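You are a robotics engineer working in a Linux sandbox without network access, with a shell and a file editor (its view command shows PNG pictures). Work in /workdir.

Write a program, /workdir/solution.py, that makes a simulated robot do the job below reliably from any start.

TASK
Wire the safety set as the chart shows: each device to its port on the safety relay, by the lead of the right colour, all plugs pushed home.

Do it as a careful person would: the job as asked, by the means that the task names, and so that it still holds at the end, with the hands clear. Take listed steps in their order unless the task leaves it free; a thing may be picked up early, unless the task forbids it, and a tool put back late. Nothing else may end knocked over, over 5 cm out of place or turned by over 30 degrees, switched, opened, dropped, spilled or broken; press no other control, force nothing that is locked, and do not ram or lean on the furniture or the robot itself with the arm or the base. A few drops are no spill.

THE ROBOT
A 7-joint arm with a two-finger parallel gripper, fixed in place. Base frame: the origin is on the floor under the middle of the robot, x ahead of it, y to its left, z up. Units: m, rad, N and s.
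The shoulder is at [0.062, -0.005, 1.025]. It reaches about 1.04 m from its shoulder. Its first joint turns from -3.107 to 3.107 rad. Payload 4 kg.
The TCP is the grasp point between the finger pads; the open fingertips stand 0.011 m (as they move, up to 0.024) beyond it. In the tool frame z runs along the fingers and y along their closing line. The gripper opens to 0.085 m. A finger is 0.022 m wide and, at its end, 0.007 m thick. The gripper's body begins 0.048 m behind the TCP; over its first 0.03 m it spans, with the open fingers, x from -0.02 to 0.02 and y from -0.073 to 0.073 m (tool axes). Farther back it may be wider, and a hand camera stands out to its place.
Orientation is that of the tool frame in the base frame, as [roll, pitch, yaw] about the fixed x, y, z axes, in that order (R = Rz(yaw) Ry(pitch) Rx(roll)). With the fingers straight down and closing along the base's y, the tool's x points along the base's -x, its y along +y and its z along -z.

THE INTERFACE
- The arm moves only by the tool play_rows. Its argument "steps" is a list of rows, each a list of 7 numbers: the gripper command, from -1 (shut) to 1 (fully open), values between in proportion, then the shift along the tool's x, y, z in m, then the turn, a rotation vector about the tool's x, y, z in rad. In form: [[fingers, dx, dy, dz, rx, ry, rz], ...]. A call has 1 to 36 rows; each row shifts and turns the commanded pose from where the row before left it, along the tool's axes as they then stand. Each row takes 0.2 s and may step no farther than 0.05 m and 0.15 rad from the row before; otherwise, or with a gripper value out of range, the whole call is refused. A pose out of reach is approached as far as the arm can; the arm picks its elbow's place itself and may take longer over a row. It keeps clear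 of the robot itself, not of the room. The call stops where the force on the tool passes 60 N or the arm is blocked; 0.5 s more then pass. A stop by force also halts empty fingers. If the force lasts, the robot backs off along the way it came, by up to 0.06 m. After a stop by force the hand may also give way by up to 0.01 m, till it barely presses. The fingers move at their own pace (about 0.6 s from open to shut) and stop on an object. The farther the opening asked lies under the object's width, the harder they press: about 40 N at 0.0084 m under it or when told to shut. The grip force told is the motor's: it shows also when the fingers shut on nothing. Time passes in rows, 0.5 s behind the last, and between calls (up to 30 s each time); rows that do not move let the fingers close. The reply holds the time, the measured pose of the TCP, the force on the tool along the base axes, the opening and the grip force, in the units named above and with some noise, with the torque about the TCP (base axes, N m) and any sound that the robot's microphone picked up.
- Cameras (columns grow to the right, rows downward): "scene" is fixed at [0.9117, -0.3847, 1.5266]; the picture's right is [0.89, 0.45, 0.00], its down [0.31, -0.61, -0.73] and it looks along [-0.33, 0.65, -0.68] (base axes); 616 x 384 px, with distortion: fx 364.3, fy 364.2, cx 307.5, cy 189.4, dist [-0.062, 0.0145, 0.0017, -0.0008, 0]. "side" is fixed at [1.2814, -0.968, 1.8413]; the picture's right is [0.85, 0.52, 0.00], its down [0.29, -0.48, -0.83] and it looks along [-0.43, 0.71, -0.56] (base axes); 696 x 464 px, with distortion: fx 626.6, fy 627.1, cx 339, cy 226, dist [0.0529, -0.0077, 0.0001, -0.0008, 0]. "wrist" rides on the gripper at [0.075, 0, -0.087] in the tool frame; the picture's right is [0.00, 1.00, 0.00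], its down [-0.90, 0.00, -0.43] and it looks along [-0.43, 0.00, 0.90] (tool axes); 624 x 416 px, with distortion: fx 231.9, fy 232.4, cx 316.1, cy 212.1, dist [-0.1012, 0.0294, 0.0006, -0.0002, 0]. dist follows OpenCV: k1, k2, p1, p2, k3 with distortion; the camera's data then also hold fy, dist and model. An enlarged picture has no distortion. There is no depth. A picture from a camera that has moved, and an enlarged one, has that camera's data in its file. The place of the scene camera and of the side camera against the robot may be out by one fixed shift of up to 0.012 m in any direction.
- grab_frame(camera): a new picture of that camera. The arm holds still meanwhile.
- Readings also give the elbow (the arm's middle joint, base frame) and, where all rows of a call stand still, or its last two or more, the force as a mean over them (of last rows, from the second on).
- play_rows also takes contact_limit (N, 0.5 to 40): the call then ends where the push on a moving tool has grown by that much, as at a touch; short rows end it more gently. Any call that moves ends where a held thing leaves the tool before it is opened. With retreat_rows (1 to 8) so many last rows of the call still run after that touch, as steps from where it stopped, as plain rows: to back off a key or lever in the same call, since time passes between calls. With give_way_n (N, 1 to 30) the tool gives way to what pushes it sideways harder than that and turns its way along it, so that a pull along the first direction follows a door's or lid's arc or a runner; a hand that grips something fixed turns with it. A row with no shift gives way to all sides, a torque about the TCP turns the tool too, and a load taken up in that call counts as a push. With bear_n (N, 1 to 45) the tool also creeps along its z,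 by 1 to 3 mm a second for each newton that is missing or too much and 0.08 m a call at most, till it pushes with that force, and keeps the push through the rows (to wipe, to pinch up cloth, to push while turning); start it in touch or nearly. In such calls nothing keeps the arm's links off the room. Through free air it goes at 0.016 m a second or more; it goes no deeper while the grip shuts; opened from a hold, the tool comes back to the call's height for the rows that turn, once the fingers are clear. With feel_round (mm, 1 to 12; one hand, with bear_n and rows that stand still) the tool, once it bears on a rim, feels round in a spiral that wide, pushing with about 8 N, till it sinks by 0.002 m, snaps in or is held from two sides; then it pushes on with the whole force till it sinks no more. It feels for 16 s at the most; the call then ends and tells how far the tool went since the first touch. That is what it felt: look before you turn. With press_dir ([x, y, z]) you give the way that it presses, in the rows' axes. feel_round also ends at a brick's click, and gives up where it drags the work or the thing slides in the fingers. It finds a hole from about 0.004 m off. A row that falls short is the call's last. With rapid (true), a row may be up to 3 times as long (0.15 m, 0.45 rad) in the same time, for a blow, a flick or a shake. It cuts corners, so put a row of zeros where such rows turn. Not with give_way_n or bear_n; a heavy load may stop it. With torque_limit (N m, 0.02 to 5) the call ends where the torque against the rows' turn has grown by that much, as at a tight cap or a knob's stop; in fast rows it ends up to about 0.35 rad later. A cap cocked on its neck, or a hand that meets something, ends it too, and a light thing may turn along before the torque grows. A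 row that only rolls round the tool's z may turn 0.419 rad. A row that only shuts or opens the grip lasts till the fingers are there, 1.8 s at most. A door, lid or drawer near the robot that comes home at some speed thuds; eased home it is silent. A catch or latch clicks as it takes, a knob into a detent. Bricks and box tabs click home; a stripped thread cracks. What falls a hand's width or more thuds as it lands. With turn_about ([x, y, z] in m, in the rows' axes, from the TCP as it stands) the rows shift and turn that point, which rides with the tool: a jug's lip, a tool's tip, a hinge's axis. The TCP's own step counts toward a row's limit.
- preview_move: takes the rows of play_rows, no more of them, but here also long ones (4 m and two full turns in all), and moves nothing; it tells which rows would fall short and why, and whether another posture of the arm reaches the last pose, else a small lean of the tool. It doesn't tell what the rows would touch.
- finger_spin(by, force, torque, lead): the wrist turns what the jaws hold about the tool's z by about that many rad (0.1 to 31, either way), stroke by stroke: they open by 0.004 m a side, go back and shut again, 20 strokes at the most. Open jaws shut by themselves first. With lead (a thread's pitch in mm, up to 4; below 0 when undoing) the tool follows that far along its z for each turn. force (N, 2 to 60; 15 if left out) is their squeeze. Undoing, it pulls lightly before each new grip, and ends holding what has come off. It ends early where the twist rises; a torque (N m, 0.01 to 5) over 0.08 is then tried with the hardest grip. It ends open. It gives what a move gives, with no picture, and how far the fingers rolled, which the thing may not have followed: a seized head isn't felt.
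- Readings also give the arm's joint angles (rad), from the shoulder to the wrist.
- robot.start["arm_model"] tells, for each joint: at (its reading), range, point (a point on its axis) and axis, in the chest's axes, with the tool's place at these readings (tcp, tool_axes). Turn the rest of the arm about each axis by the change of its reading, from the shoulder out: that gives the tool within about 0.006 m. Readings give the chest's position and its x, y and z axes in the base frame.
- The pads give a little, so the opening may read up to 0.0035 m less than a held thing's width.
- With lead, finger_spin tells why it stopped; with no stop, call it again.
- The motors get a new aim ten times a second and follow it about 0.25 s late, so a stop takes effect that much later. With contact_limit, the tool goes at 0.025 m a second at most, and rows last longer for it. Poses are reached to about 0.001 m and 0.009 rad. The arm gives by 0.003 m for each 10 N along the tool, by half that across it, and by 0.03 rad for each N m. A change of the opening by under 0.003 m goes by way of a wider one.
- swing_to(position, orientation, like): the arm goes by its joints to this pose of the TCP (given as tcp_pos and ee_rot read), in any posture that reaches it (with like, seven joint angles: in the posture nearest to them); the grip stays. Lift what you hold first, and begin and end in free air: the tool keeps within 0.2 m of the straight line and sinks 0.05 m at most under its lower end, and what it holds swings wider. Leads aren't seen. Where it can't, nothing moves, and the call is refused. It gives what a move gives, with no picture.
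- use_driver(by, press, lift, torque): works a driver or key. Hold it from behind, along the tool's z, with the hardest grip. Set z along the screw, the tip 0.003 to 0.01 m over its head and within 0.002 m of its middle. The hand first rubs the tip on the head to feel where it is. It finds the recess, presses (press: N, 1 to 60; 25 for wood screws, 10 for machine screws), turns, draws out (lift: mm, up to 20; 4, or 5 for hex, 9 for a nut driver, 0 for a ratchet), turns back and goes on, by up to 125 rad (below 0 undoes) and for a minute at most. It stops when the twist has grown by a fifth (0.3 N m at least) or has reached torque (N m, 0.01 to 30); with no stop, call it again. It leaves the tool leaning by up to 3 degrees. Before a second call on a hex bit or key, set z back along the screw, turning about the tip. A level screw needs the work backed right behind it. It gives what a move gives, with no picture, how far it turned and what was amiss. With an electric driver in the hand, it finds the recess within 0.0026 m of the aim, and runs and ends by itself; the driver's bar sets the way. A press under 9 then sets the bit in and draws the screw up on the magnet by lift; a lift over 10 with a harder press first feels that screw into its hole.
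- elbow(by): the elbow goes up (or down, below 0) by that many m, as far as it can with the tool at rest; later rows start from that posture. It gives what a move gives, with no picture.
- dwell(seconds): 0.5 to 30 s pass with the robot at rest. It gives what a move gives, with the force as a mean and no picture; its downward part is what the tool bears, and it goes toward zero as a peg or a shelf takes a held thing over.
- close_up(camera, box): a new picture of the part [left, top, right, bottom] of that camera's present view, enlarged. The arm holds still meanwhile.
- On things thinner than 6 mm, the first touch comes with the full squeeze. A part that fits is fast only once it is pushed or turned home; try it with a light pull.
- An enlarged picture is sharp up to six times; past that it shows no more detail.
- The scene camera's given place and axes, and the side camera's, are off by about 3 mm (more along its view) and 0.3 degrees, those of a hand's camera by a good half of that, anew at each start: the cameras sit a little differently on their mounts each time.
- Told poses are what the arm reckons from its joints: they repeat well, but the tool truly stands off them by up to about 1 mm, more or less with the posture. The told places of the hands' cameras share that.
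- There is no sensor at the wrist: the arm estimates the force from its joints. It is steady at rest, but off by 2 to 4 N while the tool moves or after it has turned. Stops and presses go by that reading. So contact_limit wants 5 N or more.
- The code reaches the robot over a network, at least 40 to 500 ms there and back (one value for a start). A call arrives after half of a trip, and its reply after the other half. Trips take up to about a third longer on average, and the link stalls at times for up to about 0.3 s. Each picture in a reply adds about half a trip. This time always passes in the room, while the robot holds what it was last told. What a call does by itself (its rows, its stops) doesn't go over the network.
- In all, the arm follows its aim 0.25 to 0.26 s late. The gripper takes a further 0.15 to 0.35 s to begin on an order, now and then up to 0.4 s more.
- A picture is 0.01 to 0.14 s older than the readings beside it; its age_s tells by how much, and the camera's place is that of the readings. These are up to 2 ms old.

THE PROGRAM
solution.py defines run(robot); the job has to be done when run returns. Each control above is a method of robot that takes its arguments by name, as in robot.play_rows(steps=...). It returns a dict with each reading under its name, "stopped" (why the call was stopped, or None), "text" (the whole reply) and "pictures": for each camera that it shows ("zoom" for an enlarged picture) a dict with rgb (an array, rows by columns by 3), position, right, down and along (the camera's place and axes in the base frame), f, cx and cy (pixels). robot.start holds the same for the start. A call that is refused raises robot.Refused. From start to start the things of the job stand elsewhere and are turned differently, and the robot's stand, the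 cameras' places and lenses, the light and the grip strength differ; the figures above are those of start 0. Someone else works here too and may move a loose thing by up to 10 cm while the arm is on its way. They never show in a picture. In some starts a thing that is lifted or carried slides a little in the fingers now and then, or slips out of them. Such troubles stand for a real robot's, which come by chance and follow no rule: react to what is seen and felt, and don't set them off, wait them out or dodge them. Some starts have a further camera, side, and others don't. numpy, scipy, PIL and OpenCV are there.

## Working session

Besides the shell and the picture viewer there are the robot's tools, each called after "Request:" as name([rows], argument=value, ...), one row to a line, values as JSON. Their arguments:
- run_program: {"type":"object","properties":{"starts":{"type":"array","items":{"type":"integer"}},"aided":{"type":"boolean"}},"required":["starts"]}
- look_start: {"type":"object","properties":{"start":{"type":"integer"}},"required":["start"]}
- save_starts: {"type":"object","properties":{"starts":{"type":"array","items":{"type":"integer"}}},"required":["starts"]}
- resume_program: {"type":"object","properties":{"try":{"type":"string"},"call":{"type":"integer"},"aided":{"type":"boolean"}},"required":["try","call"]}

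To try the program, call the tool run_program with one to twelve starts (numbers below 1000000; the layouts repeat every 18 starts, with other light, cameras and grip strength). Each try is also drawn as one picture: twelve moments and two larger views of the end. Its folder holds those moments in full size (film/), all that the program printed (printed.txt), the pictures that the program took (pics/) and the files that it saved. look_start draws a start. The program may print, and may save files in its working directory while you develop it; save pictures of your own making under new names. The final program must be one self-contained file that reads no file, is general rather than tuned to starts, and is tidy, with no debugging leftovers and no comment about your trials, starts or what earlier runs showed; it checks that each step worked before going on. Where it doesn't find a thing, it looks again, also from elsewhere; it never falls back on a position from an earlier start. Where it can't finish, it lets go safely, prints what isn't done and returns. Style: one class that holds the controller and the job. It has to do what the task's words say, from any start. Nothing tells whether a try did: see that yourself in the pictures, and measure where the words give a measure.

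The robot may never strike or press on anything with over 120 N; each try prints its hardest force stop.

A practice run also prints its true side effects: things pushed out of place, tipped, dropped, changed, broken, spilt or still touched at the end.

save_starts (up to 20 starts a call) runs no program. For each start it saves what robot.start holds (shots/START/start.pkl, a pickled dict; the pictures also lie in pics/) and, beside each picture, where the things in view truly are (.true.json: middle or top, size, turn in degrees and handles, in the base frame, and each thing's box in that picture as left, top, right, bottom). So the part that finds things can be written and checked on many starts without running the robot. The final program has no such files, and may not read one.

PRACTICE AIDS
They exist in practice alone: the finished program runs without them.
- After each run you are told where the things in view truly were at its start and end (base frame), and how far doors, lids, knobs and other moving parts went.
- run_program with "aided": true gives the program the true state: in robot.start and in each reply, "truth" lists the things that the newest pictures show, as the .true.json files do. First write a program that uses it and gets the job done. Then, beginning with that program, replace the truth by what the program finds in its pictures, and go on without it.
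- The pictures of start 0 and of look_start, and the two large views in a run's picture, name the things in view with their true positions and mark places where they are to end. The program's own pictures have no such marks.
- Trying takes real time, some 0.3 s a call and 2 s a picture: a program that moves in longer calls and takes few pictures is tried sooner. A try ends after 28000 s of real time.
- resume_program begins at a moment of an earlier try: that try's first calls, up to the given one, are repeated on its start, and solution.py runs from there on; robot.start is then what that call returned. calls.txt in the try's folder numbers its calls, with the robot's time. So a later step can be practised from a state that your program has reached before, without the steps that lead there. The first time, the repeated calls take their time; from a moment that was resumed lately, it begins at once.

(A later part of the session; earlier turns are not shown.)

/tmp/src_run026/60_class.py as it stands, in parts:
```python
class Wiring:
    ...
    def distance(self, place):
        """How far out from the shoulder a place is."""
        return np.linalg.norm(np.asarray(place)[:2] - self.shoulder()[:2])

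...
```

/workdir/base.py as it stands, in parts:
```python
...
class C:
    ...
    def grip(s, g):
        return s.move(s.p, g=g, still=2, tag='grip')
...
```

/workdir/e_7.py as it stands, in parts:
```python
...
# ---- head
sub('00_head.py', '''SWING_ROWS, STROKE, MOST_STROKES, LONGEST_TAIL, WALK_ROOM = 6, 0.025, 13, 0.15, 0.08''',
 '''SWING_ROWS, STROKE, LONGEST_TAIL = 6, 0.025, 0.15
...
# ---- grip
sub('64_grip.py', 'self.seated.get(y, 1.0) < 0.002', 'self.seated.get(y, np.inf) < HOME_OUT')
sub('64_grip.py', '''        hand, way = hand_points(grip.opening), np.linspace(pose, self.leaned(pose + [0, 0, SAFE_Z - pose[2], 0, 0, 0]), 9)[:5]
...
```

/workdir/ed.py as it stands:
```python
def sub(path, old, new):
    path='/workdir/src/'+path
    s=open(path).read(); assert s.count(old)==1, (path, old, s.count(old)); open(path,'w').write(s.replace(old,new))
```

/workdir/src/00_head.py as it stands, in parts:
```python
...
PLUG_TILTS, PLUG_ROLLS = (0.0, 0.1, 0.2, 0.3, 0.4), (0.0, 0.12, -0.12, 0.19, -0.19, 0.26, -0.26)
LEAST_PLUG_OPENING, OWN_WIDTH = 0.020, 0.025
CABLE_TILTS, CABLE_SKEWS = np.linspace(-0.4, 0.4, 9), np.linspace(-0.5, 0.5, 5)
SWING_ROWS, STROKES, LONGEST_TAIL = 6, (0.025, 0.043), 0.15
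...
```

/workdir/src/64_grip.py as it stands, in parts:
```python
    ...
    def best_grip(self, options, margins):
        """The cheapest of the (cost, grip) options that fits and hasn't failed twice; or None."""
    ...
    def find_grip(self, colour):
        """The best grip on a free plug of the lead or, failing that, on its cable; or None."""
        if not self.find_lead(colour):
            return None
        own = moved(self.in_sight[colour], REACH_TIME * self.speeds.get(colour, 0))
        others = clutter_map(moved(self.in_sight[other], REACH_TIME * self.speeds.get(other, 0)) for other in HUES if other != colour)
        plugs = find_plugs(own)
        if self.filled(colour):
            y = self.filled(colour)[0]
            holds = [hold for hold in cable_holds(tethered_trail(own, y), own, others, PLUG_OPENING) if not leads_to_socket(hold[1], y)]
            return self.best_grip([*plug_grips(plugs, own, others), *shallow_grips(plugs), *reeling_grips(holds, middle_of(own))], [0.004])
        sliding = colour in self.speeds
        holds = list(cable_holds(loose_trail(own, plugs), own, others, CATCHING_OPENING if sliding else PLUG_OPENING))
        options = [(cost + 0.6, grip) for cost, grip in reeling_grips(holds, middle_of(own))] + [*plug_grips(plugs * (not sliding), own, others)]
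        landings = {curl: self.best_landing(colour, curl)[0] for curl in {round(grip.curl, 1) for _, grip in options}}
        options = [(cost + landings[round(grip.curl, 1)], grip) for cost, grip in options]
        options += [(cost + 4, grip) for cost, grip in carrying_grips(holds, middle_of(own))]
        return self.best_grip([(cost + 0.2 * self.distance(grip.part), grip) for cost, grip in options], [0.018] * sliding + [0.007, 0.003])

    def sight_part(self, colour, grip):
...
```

```bash
cd /workdir; for s in 134 90 108 123 141 73; do echo "== $s"; W=190 ./L 028 $s; done
```

```text
== 134
 TOUCH
92 orange: pick(-0.08,0.19,1.6 c0.1) #28 first(-0.1 -0.21 1.0 0.0) h0.2 push-0.3
162 orange: pick(-0.10,0.10,1.2 c-1.0) #38 second(0.0) h1.8 push-0.9
213 red: pick(0.07,0.27,4.6 t0.2 cable-0.192 lie-5.3) park([-0.1 0.11] 1.57 1.46)
280 red: pick(-0.21,0.18,-2.2 c1.0) #58 first(-0.1 -0.142 1.0 0.0) h0.9 push-1.0
367 red: pick(-0.05,0.10,0.5 c-1.0) #68 second(0.072) h1.3 push-0.8
416 blue: pick(0.19,0.40,-0.1 t0.2 c1.0) #78 first(-0.1 -0.036 1.0 0.0) h0.1 push-0.9
479 blue: pick(-0.09,0.09,0.3 cable0.059 c-1.0) ~2.9 ~15.2 h20. ~14.7 h9.9 ~14.3 h0.9 second(0.142) h1.6 push-1.3
536 yellow: pick(0.16,-0.40,0.5 o22 t0.2 c1.0) #97 first(-0.1 0.036 1.0 0.0) h-0.2 push-0.8
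597 yellow: pick(-0.09,0.19,0.4 cable0.139 c-1.0) ~3.5 ~3.5 ~2.9 ~15.2 h14.9 ~14.7 h8.1 ~14.7 h14.1 ~14.7 h3.6 second(0.212) h4. push-0.9
667 green: pick(0.09,-0.48,0.0 t0.3 cable0.134 c-1.0) ~~ ~3.3 ~3.3 park([-0.14 0.35] 0.0 1.72)
763 green: pick(0.16,0.34,-0.4 c-1.0) #123 first(-0.1 -0.072 -1.0 0.0) h-0.1 push-0.8
817 green: pick(-0.09,-0.24,5.7 t0.1 cable0.149 c1.0) ~2.9 ~2.9 ~2.9 ~14.7 h22.6 ~14.7 h2.4 second(-0.278) h2.7 push-1.0 END 904.0 [] {'orange': (0), 'red': (1), 'blue': (0), 'yellow': (0),
== 90
 TOUCH [[0.0, 0.0, 0.77, 0.0, 0.0], [0.0, 0.0, 0.0, 0.0, 0.92], [1.0, 0.0, 0.0, 0.0, 0.0], [0.0, 1.0, 0.0,  [[0.49, 0.99, 0.67, 0.56, 0.53], [0.79, 0.53, 0.53, 0.99, 0.42], [0.99, 0.45, 0.62
110 orange: pick(-0.05,-0.15,-1.5 o22 t0.2 c0.2) #30 fit0.72 first(-0.1 -0.21 1.0 0.0) h-1.5 push0.4
186 orange: pick(-0.12,0.10,1.4 c-1.0) #42 second(0.0) h0.5 push-0.9
247 red: pick(0.04,0.29,4.6 t0.1 cable-0.192 lie-5.1) park([-0.1 0.11] 1.57 1.54)
320 red: pick(-0.12,0.29,2.5 c1.0) #66 first(-0.1 -0.142 1.0 0.0) h-1.2 push-0.1
408 red: pick(-0.08,0.14,1.7 c1.0) #78 second(0.072) h-0.3 push-0.5
469 blue: pick(0.16,0.39,-0.1 t0.3 c1.0) #90 first(-0.1 -0.036 1.0 0.0) h-2.3 push-1.0
536 blue: pick(-0.10,0.22,1.3 c-0.5) #100 second(0.142) h-0.7 push-0.6
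590 yellow: pick(-0.06,-0.36,-0.6 c1.0) #110 first(-0.1 0.036 1.0 0.0) h0.6 push-0.9
649 yellow: pick(-0.08,0.21,0.8 cable0.059 c-1.0) ~8.1 ~14.3 h3. second(0.212) h2.8 push-1.1
703 green: pick(0.08,-0.44,0.5 o22 c-1.0) #127 first(-0.1 -0.072 -1.0 0.0) h0.1 push-0.7
755 green: NOGRIP pull(-0.072) !!775  heard: pop first(-0.1 -0.072 -1.0 0.45) h0.7 push-0.6
809 green: pick(-0.07,-0.32,-1.1 c0.8) #138 second(-0.278) h-0.3 push-0.7 END 877.4 [] {'orange': (0), 'red': (1), 'blue': (0), 'yellow': (0),
== 108
 TOUCH
101 orange: pick(-0.10,0.24,1.7 c0.1) #30 first(-0.1 -0.21 1.0 0.0) h0.4 push-0.6
184 orange: pick(-0.09,0.10,1.2 c-1.0) #42 fit0.64 second(0.0) !!208  stopped in row 13: the held thing left the tool; the commanded pose is now the measured o lost 208.8 [-0.0863 0.0784 0.0
229 orange: pick(-0.08,0.09,1.3 c-1.0) #52 second(0.0) h1.3 push-0.8
290 red: pick(0.04,0.28,4.8 t0.1 cable-0.192 lie-5.2) park([-0.1 0.11] 1.57 1.54)
360 red: pick(-0.15,0.28,-3.1 c0.1) #76 first(-0.1 -0.142 1.0 0.0) h2.6 push-1.0
452 red: pick(-0.12,0.17,2.0 c1.0) #88 second(0.072) h2.2 push-0.5
518 blue: pick(0.22,0.39,-0.1 t0.4 c1.0) #100 fit0.77 first(-0.1 -0.036 1.0 0.0) h-2. push-0.9
590 blue: pick(-0.09,0.22,1.2 c-0.4) #110 second(0.142) h0.5 push-0.6
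645 yellow: pick(-0.06,-0.35,-0.6 c1.0) #120 first(-0.1 0.036 1.0 0.0) h0.8 push-0.7
704 yellow: pick(-0.09,0.19,0.4 cable0.139 c-1.0) ~~ ~8.4 ~14.9 h2.4 second(0.212) h2.2 push-0.5
771 green: pick(0.08,-0.44,0.5 o22 c-1.0) #137 first(-0.1 -0.072 -1.0 0.0) h0.2 push-0.9
826 green: pick(-0.09,-0.23,5.9 cable0.149 c1.0) ~~ ~8.4 ~14.9 h4. second(-0.278) h4. push-1.4 END 913.8 [] {'orange': (1), 'red': (1), 'blue': (0), 'yellow': (0),
== 123
 TOUCH
88 orange: pick(-0.12,0.12,1.7 c0.2) #28 first(-0.1 -0.21 1.0 0.0) h-0.6 push-0.7
159 orange: pick(-0.10,0.10,1.2 c-1.0) #38 second(0.0) h0.1 push-1.1
208 red: pick(0.14,0.29,-0.2 t0.1 c1.0) #48 first(-0.1 -0.142 1.0 0.0) h0.9 push-0.2
274 red: pick(-0.10,0.02,0.7 o26 cable0.104 c-1.0) ~3.2 ~2.4 ~14.8 h21.5 ~14.8 h0.7 second(0.072) h0.1 push-0.9
335 blue: pick(0.08,0.39,-0.6 c1.0) #70 first(-0.1 -0.036 1.0 0.0) h0.8 push-1.2
388 blue: pick(-0.09,0.19,1.1 c-0.9) #78 second(0.142) h-1.2 push-0.9
429 yellow: pick(0.07,-0.37,5.5 o24 t0.1 cable-0.192 lie-4.5) park([-0.12 0.32] 0.59 1.65)
486 yellow: pick(0.08,0.35,4.9 cable0.044 c-0.0) ~15.2 h19.8 ~14.8 h4.5 first(-0.1 0.036 1.0 0.0) h5. push-0.9
549 yellow: pick(-0.08,0.17,-0.1 c-1.0) #104 second(0.212) h0.4 push-0.7
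587 green: pick(0.00,-0.47,-0.3 t0.2 c-1.0) #112 fit0.75 first(-0.1 -0.072 -1.0 0.0) h-0.7 push-0.7
638 green: pick(-0.10,-0.23,5.6 cable0.104 c1.0) ~3.2 ~2.0 ~14.8 h18.1 ~14.8 h4.8 second(-0.278) h5.4 push-1.3 END 713.8 [] {'orange': (0), 'red': (0), 'blue': (0), 'yellow': (1),
== 141
 TOUCH [[0.0, 0.0, 0.77, 0.0, 0.0], [0.0, 0.0, 0.0, 0.0, 0.93], [1.0, 0.0, 0.0, 0.0, 0.0], [0.0, 1.0, 0.0,  [[0.5, 0.97, 0.67, 0.53, 0.37], [0.75, 0.46, 0.48, 0.99, 0.41], [0.98, 0.46, 0.59,
107 orange: pick(-0.12,0.12,1.7 c-0.0) #28 first(-0.1 -0.21 1.0 0.05) h0.4 push0.0
184 orange: pick(-0.10,0.10,1.2 c-1.0) #38 second(0.0) h1. push-0.2
238 red: pick(0.14,0.29,-0.2 t0.1 c1.0) #48 first(-0.1 -0.142 1.0 0.0) h-0.1 push0.3
308 red: pick(-0.14,0.06,1.2 cable0.059 c-1.0) ~7.2 ~14.9 h5.3 second(0.072) h6.1 push-1.1
367 blue: pick(0.17,0.32,-0.7 t0.4 c1.0) #69 fit0.75 first(-0.1 -0.036 1.0 0.0) h-0.8 push3.4(no snap) push2.6(no snap) h-2.3 push0.3
445 blue: NOGRIP pull(-0.036) !!464  heard: pop first(-0.1 -0.036 1.0 0.45) h0.3 push-0.1
501 blue: NOGRIP pull(-0.036) !!521  heard: pop first(-0.1 -0.036 1.0 0.9) h-0.1 push-0.6
560 blue: pick(-0.10,0.11,0.5 cable0.094 c-1.0) ~3.6 ~3.2 ~9.6 ~16.1 h-18. ~14.4 h0.2 second(0.142) h0.4 push-0.6
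623 yellow: pick(0.07,-0.37,5.4 t0.1 cable-0.192 lie-4.5) park([-0.12 0.32] 0.59 1.66)
683 yellow: pick(-0.01,0.32,5.5 cable0.045 c0.4) ~3.2 ~15.1 h19.5 ~14.9 h5.3 first(-0.1 0.036 1.0 0.0) h5.7 push-0.6
756 yellow: pick(-0.12,0.19,0.2 c-1.0) #120 second(0.212) h0.1 push-0.7
798 green: pick(0.00,-0.47,-0.3 t0.2 c-1.0) #128 fit0.78 first(-0.1 -0.072 -1.0 0.0) h-0.9 push-0.3
851 green: pick(-0.09,-0.23,5.6 o22 t0.1 cable0.104 c1.0) ~3.2 ~3.2 ~9.2 ~15.6 h-16.8 ~14.9 h-0.1 second(-0.278) h0.3 push-0.0 END 935.3 [] {'orange': (0), 'red': (0), 'blue': (2), 'yellow':
== 73
 TOUCH
101 orange: pick(-0.10,0.23,1.5 c0.2) #30 first(-0.1 -0.21 1.0 0.0) h1.7 push-0.1
175 orange: pick(-0.10,0.11,1.3 c-1.0) #42 second(0.0) h2. push-0.4
228 red: pick(0.13,0.31,-0.2 c0.6) #54 first(-0.1 -0.142 1.0 0.02) h0.4 push-0.2
297 red: pick(-0.04,-0.18,-1.1 o22 t0.1 c-1.0) not there 66 None
329 red: pick(-0.07,-0.15,0.1 o24 c0.0 SHALLOW) not there 76 None
358 red: pick(-0.10,-0.13,5.2 cable0.119 c-0.6) ~~ ~3.3 ~3.3 aside [-0.06 -0.0423]
448 blue: pick(-0.03,0.37,-0.3 c1.0) #96 first(-0.1 -0.036 1.0 0.0) h-0. push-0.7
504 blue: pick(-0.06,0.17,0.9 cable0.079 c-0.9) ~3.0 ~1.9 ~9.6 ~15.5 h-19.7 ~14.8 h-0.2 second(0.142) h0.9 push-0.6
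567 yellow: pick(0.01,-0.39,-0.2 c1.0) #118 first(-0.1 0.036 1.0 0.0) h0.4 push-0.4
622 yellow: pick(-0.15,0.13,0.4 cable0.144 c-1.0) ~~ ~9.2 ~14.8 h6.5 second(0.212) h7.5 push-1.0
679 green: pick(0.03,-0.49,0.4 c-1.0) #135 first(-0.1 -0.072 -1.0 0.0) h1.4 push-0.5
728 green: NOGRIP pull(-0.072) !!744  heard: pop first(-0.1 -0.072 -1.0 0.45) h-1.1 push-0.7
775 green: NOGRIP pull(-0.072) !!791  heard: pop first(-0.1 -0.072 -1.0 0.9) h0.2 push-0.6
822 green: NOGRIP pull(-0.072) !!839  heard: pop first(-0.1 -0.072 -1.0 1.35) h0.7 push-0.5
870 red: NOGRIP pull(-0.142) !!885  heard: pop first(-0.14 0.072 -1.0 0.94) h-0.3 push-0.6
917 red: NOGRIP pull(0.072) !!933  heard: pop first(-0.14 0.072 -1.0 1.41) h-0.4 push-0.8
965 red: pick(-0.22,-0.18,-2.9 t0.1 c-1.0) #166 second(-0.142) h4.3 push-0.7
1018 green: pick(-0.09,-0.30,-1.1 c0.9) #172 second(-0.278) h-0.4 push-0.3 END 1077.1 [] {'orange': (0), 'red': (5), 'blue': (0), 'yellow': (0)
```

```bash
cd /workdir; grep -A9 "^pick 5[12].* yellow" runs/026_start105/log.txt | cut -c1-220; python3 - <<'EOF'
from ed import sub
sub('00_head.py', "np.linspace(-0.4, 0.4, 9)", "np.linspace(-0.8, 0.8, 17)")
sub('64_grip.py', """        return self.best_grip([(cost + 0.2 * self.distance(grip.part), grip) for cost, grip in options], [0.018] * sliding + [0.007, 0.003])
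""", """        options = [(cost + 0.2 * self.distance(grip.part), grip) for cost, grip in options]
        firm = [(cost, grip) for cost, grip in options if abs(grip.tilt) < FIRM_TILT]
        return self.best_grip(firm, [0.018] * sliding + [0.007, 0.003]) or self.best_grip(options, [0.005])
""")
sub('00_head.py', "LEAST_PLUG_OPENING, OWN_WIDTH = 0.020, 0.025", "FIRM_TILT, LEAST_PLUG_OPENING, OWN_WIDTH = 0.45, 0.020, 0.025")
EOF
./build.sh; sed -i 's/if l.startswith(.grip.):/if l.startswith("grip") and float(l.split()[1])<1200:/' t27.py; time python3 t27.py 28 116 134 | grep -v "^    plug" | cut -c1-150; grep " 9[56][0-9]\.[0-9] s" runs/028_start116/calls.txt
```

```text
pick 517.0 yellow [ 0.0668 -0.3353  0.0021  0.819 ] 0.028 0.8 0.0 0.0 -0.192 0.0 -0.117
  . 106 522.0 [ 0.0511 -0.3531  0.3098] err [ 0.2 -0.8 -0.2] ang [0.822 0.661 0.51 ] F [-0.9  0.9  2.5] gap 0.0284 J [-0.2  1.2 -1.4  0.3 -2.6 -1.6  1.4]
  . 106 523.7 [ 0.0511 -0.3528  0.31  ] err None ang [0.821 0.661 0.508] F [-1.2  1.3  2. ] gap 0.0284 J [-0.2  1.2 -1.   0.3 -3.  -1.6  1.5]
  elbow 1.4 1.05
  . 106 525.9 [ 0.0507 -0.3519  0.0645] err [-0.1  0.4 -0.2] ang [0.814 0.547 0.585] F [-1.8  1.8  3.3] gap 0.0284 J [-0.2  1.6 -1.3  0.4 -2.6 -1.5  1.6]
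  . 107 527.4 [ 0.0483 -0.3633  0.043 ] err [ 0.3 -0.5  0.3] ang [0.869 0.565 0.574] F [-1.5  0.9  1.6] gap 0.0284 J [-0.2  1.6 -1.3  0.3 -2.6 -1.4  1.7]
  . 107 529.0 [ 0.0485 -0.3629  0.0267] err [ 0.5 -0.1  2. ] ang [0.869 0.569 0.574] F [-0.5  0.1  4.7] gap 0.0284 J [-0.2  1.6 -1.3  0.3 -2.6 -1.4  1.7]
  . 107 531.0 [ 0.0486 -0.3627  0.0275] err [0.1 0.2 0.8] ang [0.866 0.577 0.58 ] F [ 1.5 -0.9  4.8] gap 0.0 J [-0.2  1.6 -1.3  0.3 -2.6 -1.4  1.7]
  missed 0.0
  . 107 533.4 [ 0.0487 -0.3628  0.0277] err [ 0.1 -0.1  0.2] ang [0.866 0.577 0.58 ] F [ 1.3 -0.4  0.9] gap 0.0281 J [-0.2  1.6 -1.3  0.3 -2.6 -1.4  1.7]
116 47 red -> (array([0.07, 0.28, 0.  , 4.58]), array([ 0.028,  0.2  ,  0.   ,  0.   , -0.192]))
116 112 yellow -> (array([ 0.28, -0.38,  0.  ,  6.23]), array([ 0.028,  0.6  ,  0.   ,  0.   , -0.05 ]))
116 134 yellow -> (array([ 0.31, -0.37,  0.  ,  3.11]), array([ 0.028, -0.7  ,  0.   ,  0.   , -0.192]))
116 139 yellow -> (array([ 0.31, -0.37,  0.  ,  3.08]), array([ 0.028, -0.7  ,  0.   ,  0.   , -0.192]))
116 159 yellow -> (array([ 0.31, -0.37,  0.  , -3.1 ]), array([ 0.028, -0.8  ,  0.   ,  0.   , -0.192]))
116 164 yellow -> (array([ 0.31, -0.37,  0.  ,  6.15]), array([ 0.028,  0.7  ,  0.   ,  0.   , -0.192]))
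116 169 yellow -> (array([ 0.31, -0.37,  0.  ,  3.11]), array([ 0.028, -0.7  ,  0.   ,  0.   , -0.192]))
116 174 yellow -> (array([ 0.3 , -0.37,  0.  ,  6.12]), array([ 0.028,  0.7  ,  0.   ,  0.   , -0.192]))
116 179 yellow -> (array([ 0.3 , -0.37,  0.  ,  6.13]), array([ 0.028,  0.7  ,  0.   ,  0.   , -0.192]))
116 184 yellow -> (array([ 0.3 , -0.37,  0.  ,  6.09]), array([ 0.028,  0.7  ,  0.   ,  0.   , -0.192]))
116 189 yellow -> (array([ 0.31, -0.37,  0.  ,  3.09]), array([ 0.028, -0.7  ,  0.   ,  0.   , -0.192]))
134 47 red -> (array([0.07, 0.27, 0.  , 4.64]), array([ 0.028,  0.2  ,  0.   ,  0.   , -0.192]))
134 116 green -> (array([ 0.09, -0.48,  0.  ,  0.02]), array([0.028, 0.3  , 0.   , 0.   , 0.134]))
402 951.7 s play_rows
403 952.1 s close_up
404 953.9 s play_rows
405 955.2 s play_rows
406 958.6 s play_rows
407 961.2 s play_rows
408 963.4 s play_rows
409 963.9 s close_up
410 964.6 s grab_frame
411 967.2 s play_rows
412 969.5 s play_rows
real	0m25.597s
user	0m25.245s
sys	0m1.090s
```

View /workdir/pics/m.png

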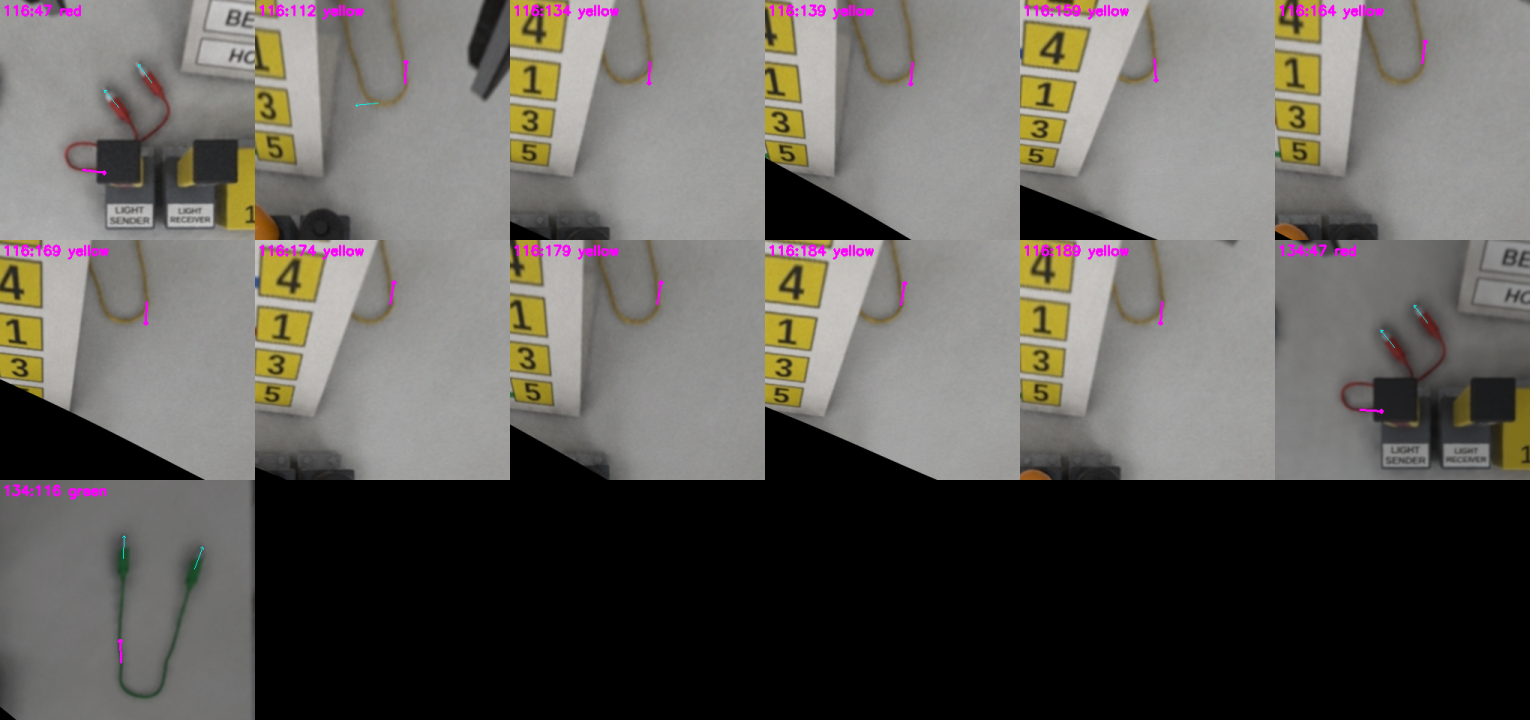

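```bash
cd /workdir && ls && wc -l src/*.py solution.py && cat build.sh && cat mkexp.py
```

```text
L
__pycache__
base.py
build.sh
chk.py
dev.py
dv.py
e1.py
e2.py
e_7.py
e_8.py
ed.py
ik.py
jl.py
land.py
land2.py
lg.py
lg2.py
mkexp.py
mont.py
pics
runs
shots
solution.py
src
start0
t1.py
t10.py
t11.py
t12.py
t13.py
t14.py
t15.py
t16.py
t17.py
t18.py
t19.py
t2.py
t20.py
t21.py
t22.py
t23.py
t24.py
t25.py
t26.py
t27.py
t28.py
t29.py
t3.py
t4.py
t5.py
t6.py
t7.py
t8.py
t9.py
v.py
v2.py
    86 src/00_head.py
     8 src/05_dev.py
    95 src/10_geom.py
    58 src/20_rack.py
    84 src/30_chart.py
   301 src/40_leads.py
   215 src/60_class.py
    93 src/62_find.py
   232 src/64_grip.py
   256 src/66_wire.py
    33 src/90_dev.py
    26 src/95_job.py
  1487 solution.py
  2974 total
#!/bin/bash
# dev build; "final" strips the DEV lines
cd /workdir
if [ "$1" = final ]; then cat $(ls src/*.py | grep -v _dev) | grep -v '# DEV' > solution.py; else cat src/*.py > solution.py; fi
python3 -m py_compile solution.py
# python3 mkexp.py RUN START CALL exp.py : builds solution.py that resumes at that call with the saved state
import sys, pickle, base64, subprocess, os, re, numpy as np, zlib
subprocess.run('./build.sh')
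run, start, call, exp = int(sys.argv[1]), int(sys.argv[2]), int(sys.argv[3]), sys.argv[4]
d = 'runs/%03d_start%d' % (run, start)
t = [float(l.split()[1]) for l in open(d + '/calls.txt') if l.split()[0] == str(call)][0]
if os.path.exists(d + '/states.pkl'):
    f = open(d + '/states.pkl', 'rb'); S = []
    try:
        while True: S.append(pickle.load(f))
    except EOFError: pass
    state = min(S, key=lambda s: abs(s[0] - t))[1]
    st = pickle.load(open(d + '/start.pkl', 'rb'))
else:
    st = pickle.load(open(f'shots/{start}/start.pkl', 'rb'))
    v = pickle.load(open(d + '/v020.pkl', 'rb')); L = open(d + '/log.txt').read()
    nums = lambda s: np.array(s.split(), float)
    state = dict(origin=v['origin'], axes=v['frame'], mount_error=nums(re.findall(r'mount \[([^]]*)\]', L)[-1]) / 1000,
                 chart=nums(re.findall(r'chart \[[^]]*\] \S+ \[([^]]*)\]', L)[-1]), opening=0.0)
state['dumps'] = 0
st = {k: v for k, v in st.items() if k != 'truth'}
blob = base64.b64encode(zlib.compress(pickle.dumps((st, state)))).decode()
s = open('solution.py').read()
s += f'''

def run(robot):
    import pickle, base64, zlib
    st, state = pickle.loads(zlib.decompress(base64.b64decode("{blob}")))
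    class R: start = st
    w = Wiring(R)
    w.robot, w.reading = robot, robot.start
    w.__dict__.update(state); w.hold = Hold(*w.hold)
    try: experiment(w)
    except KeyboardInterrupt: print('dev limit')

''' + open(exp).read()
open('solution.py', 'w').write(s)
print('resume at', t)
```

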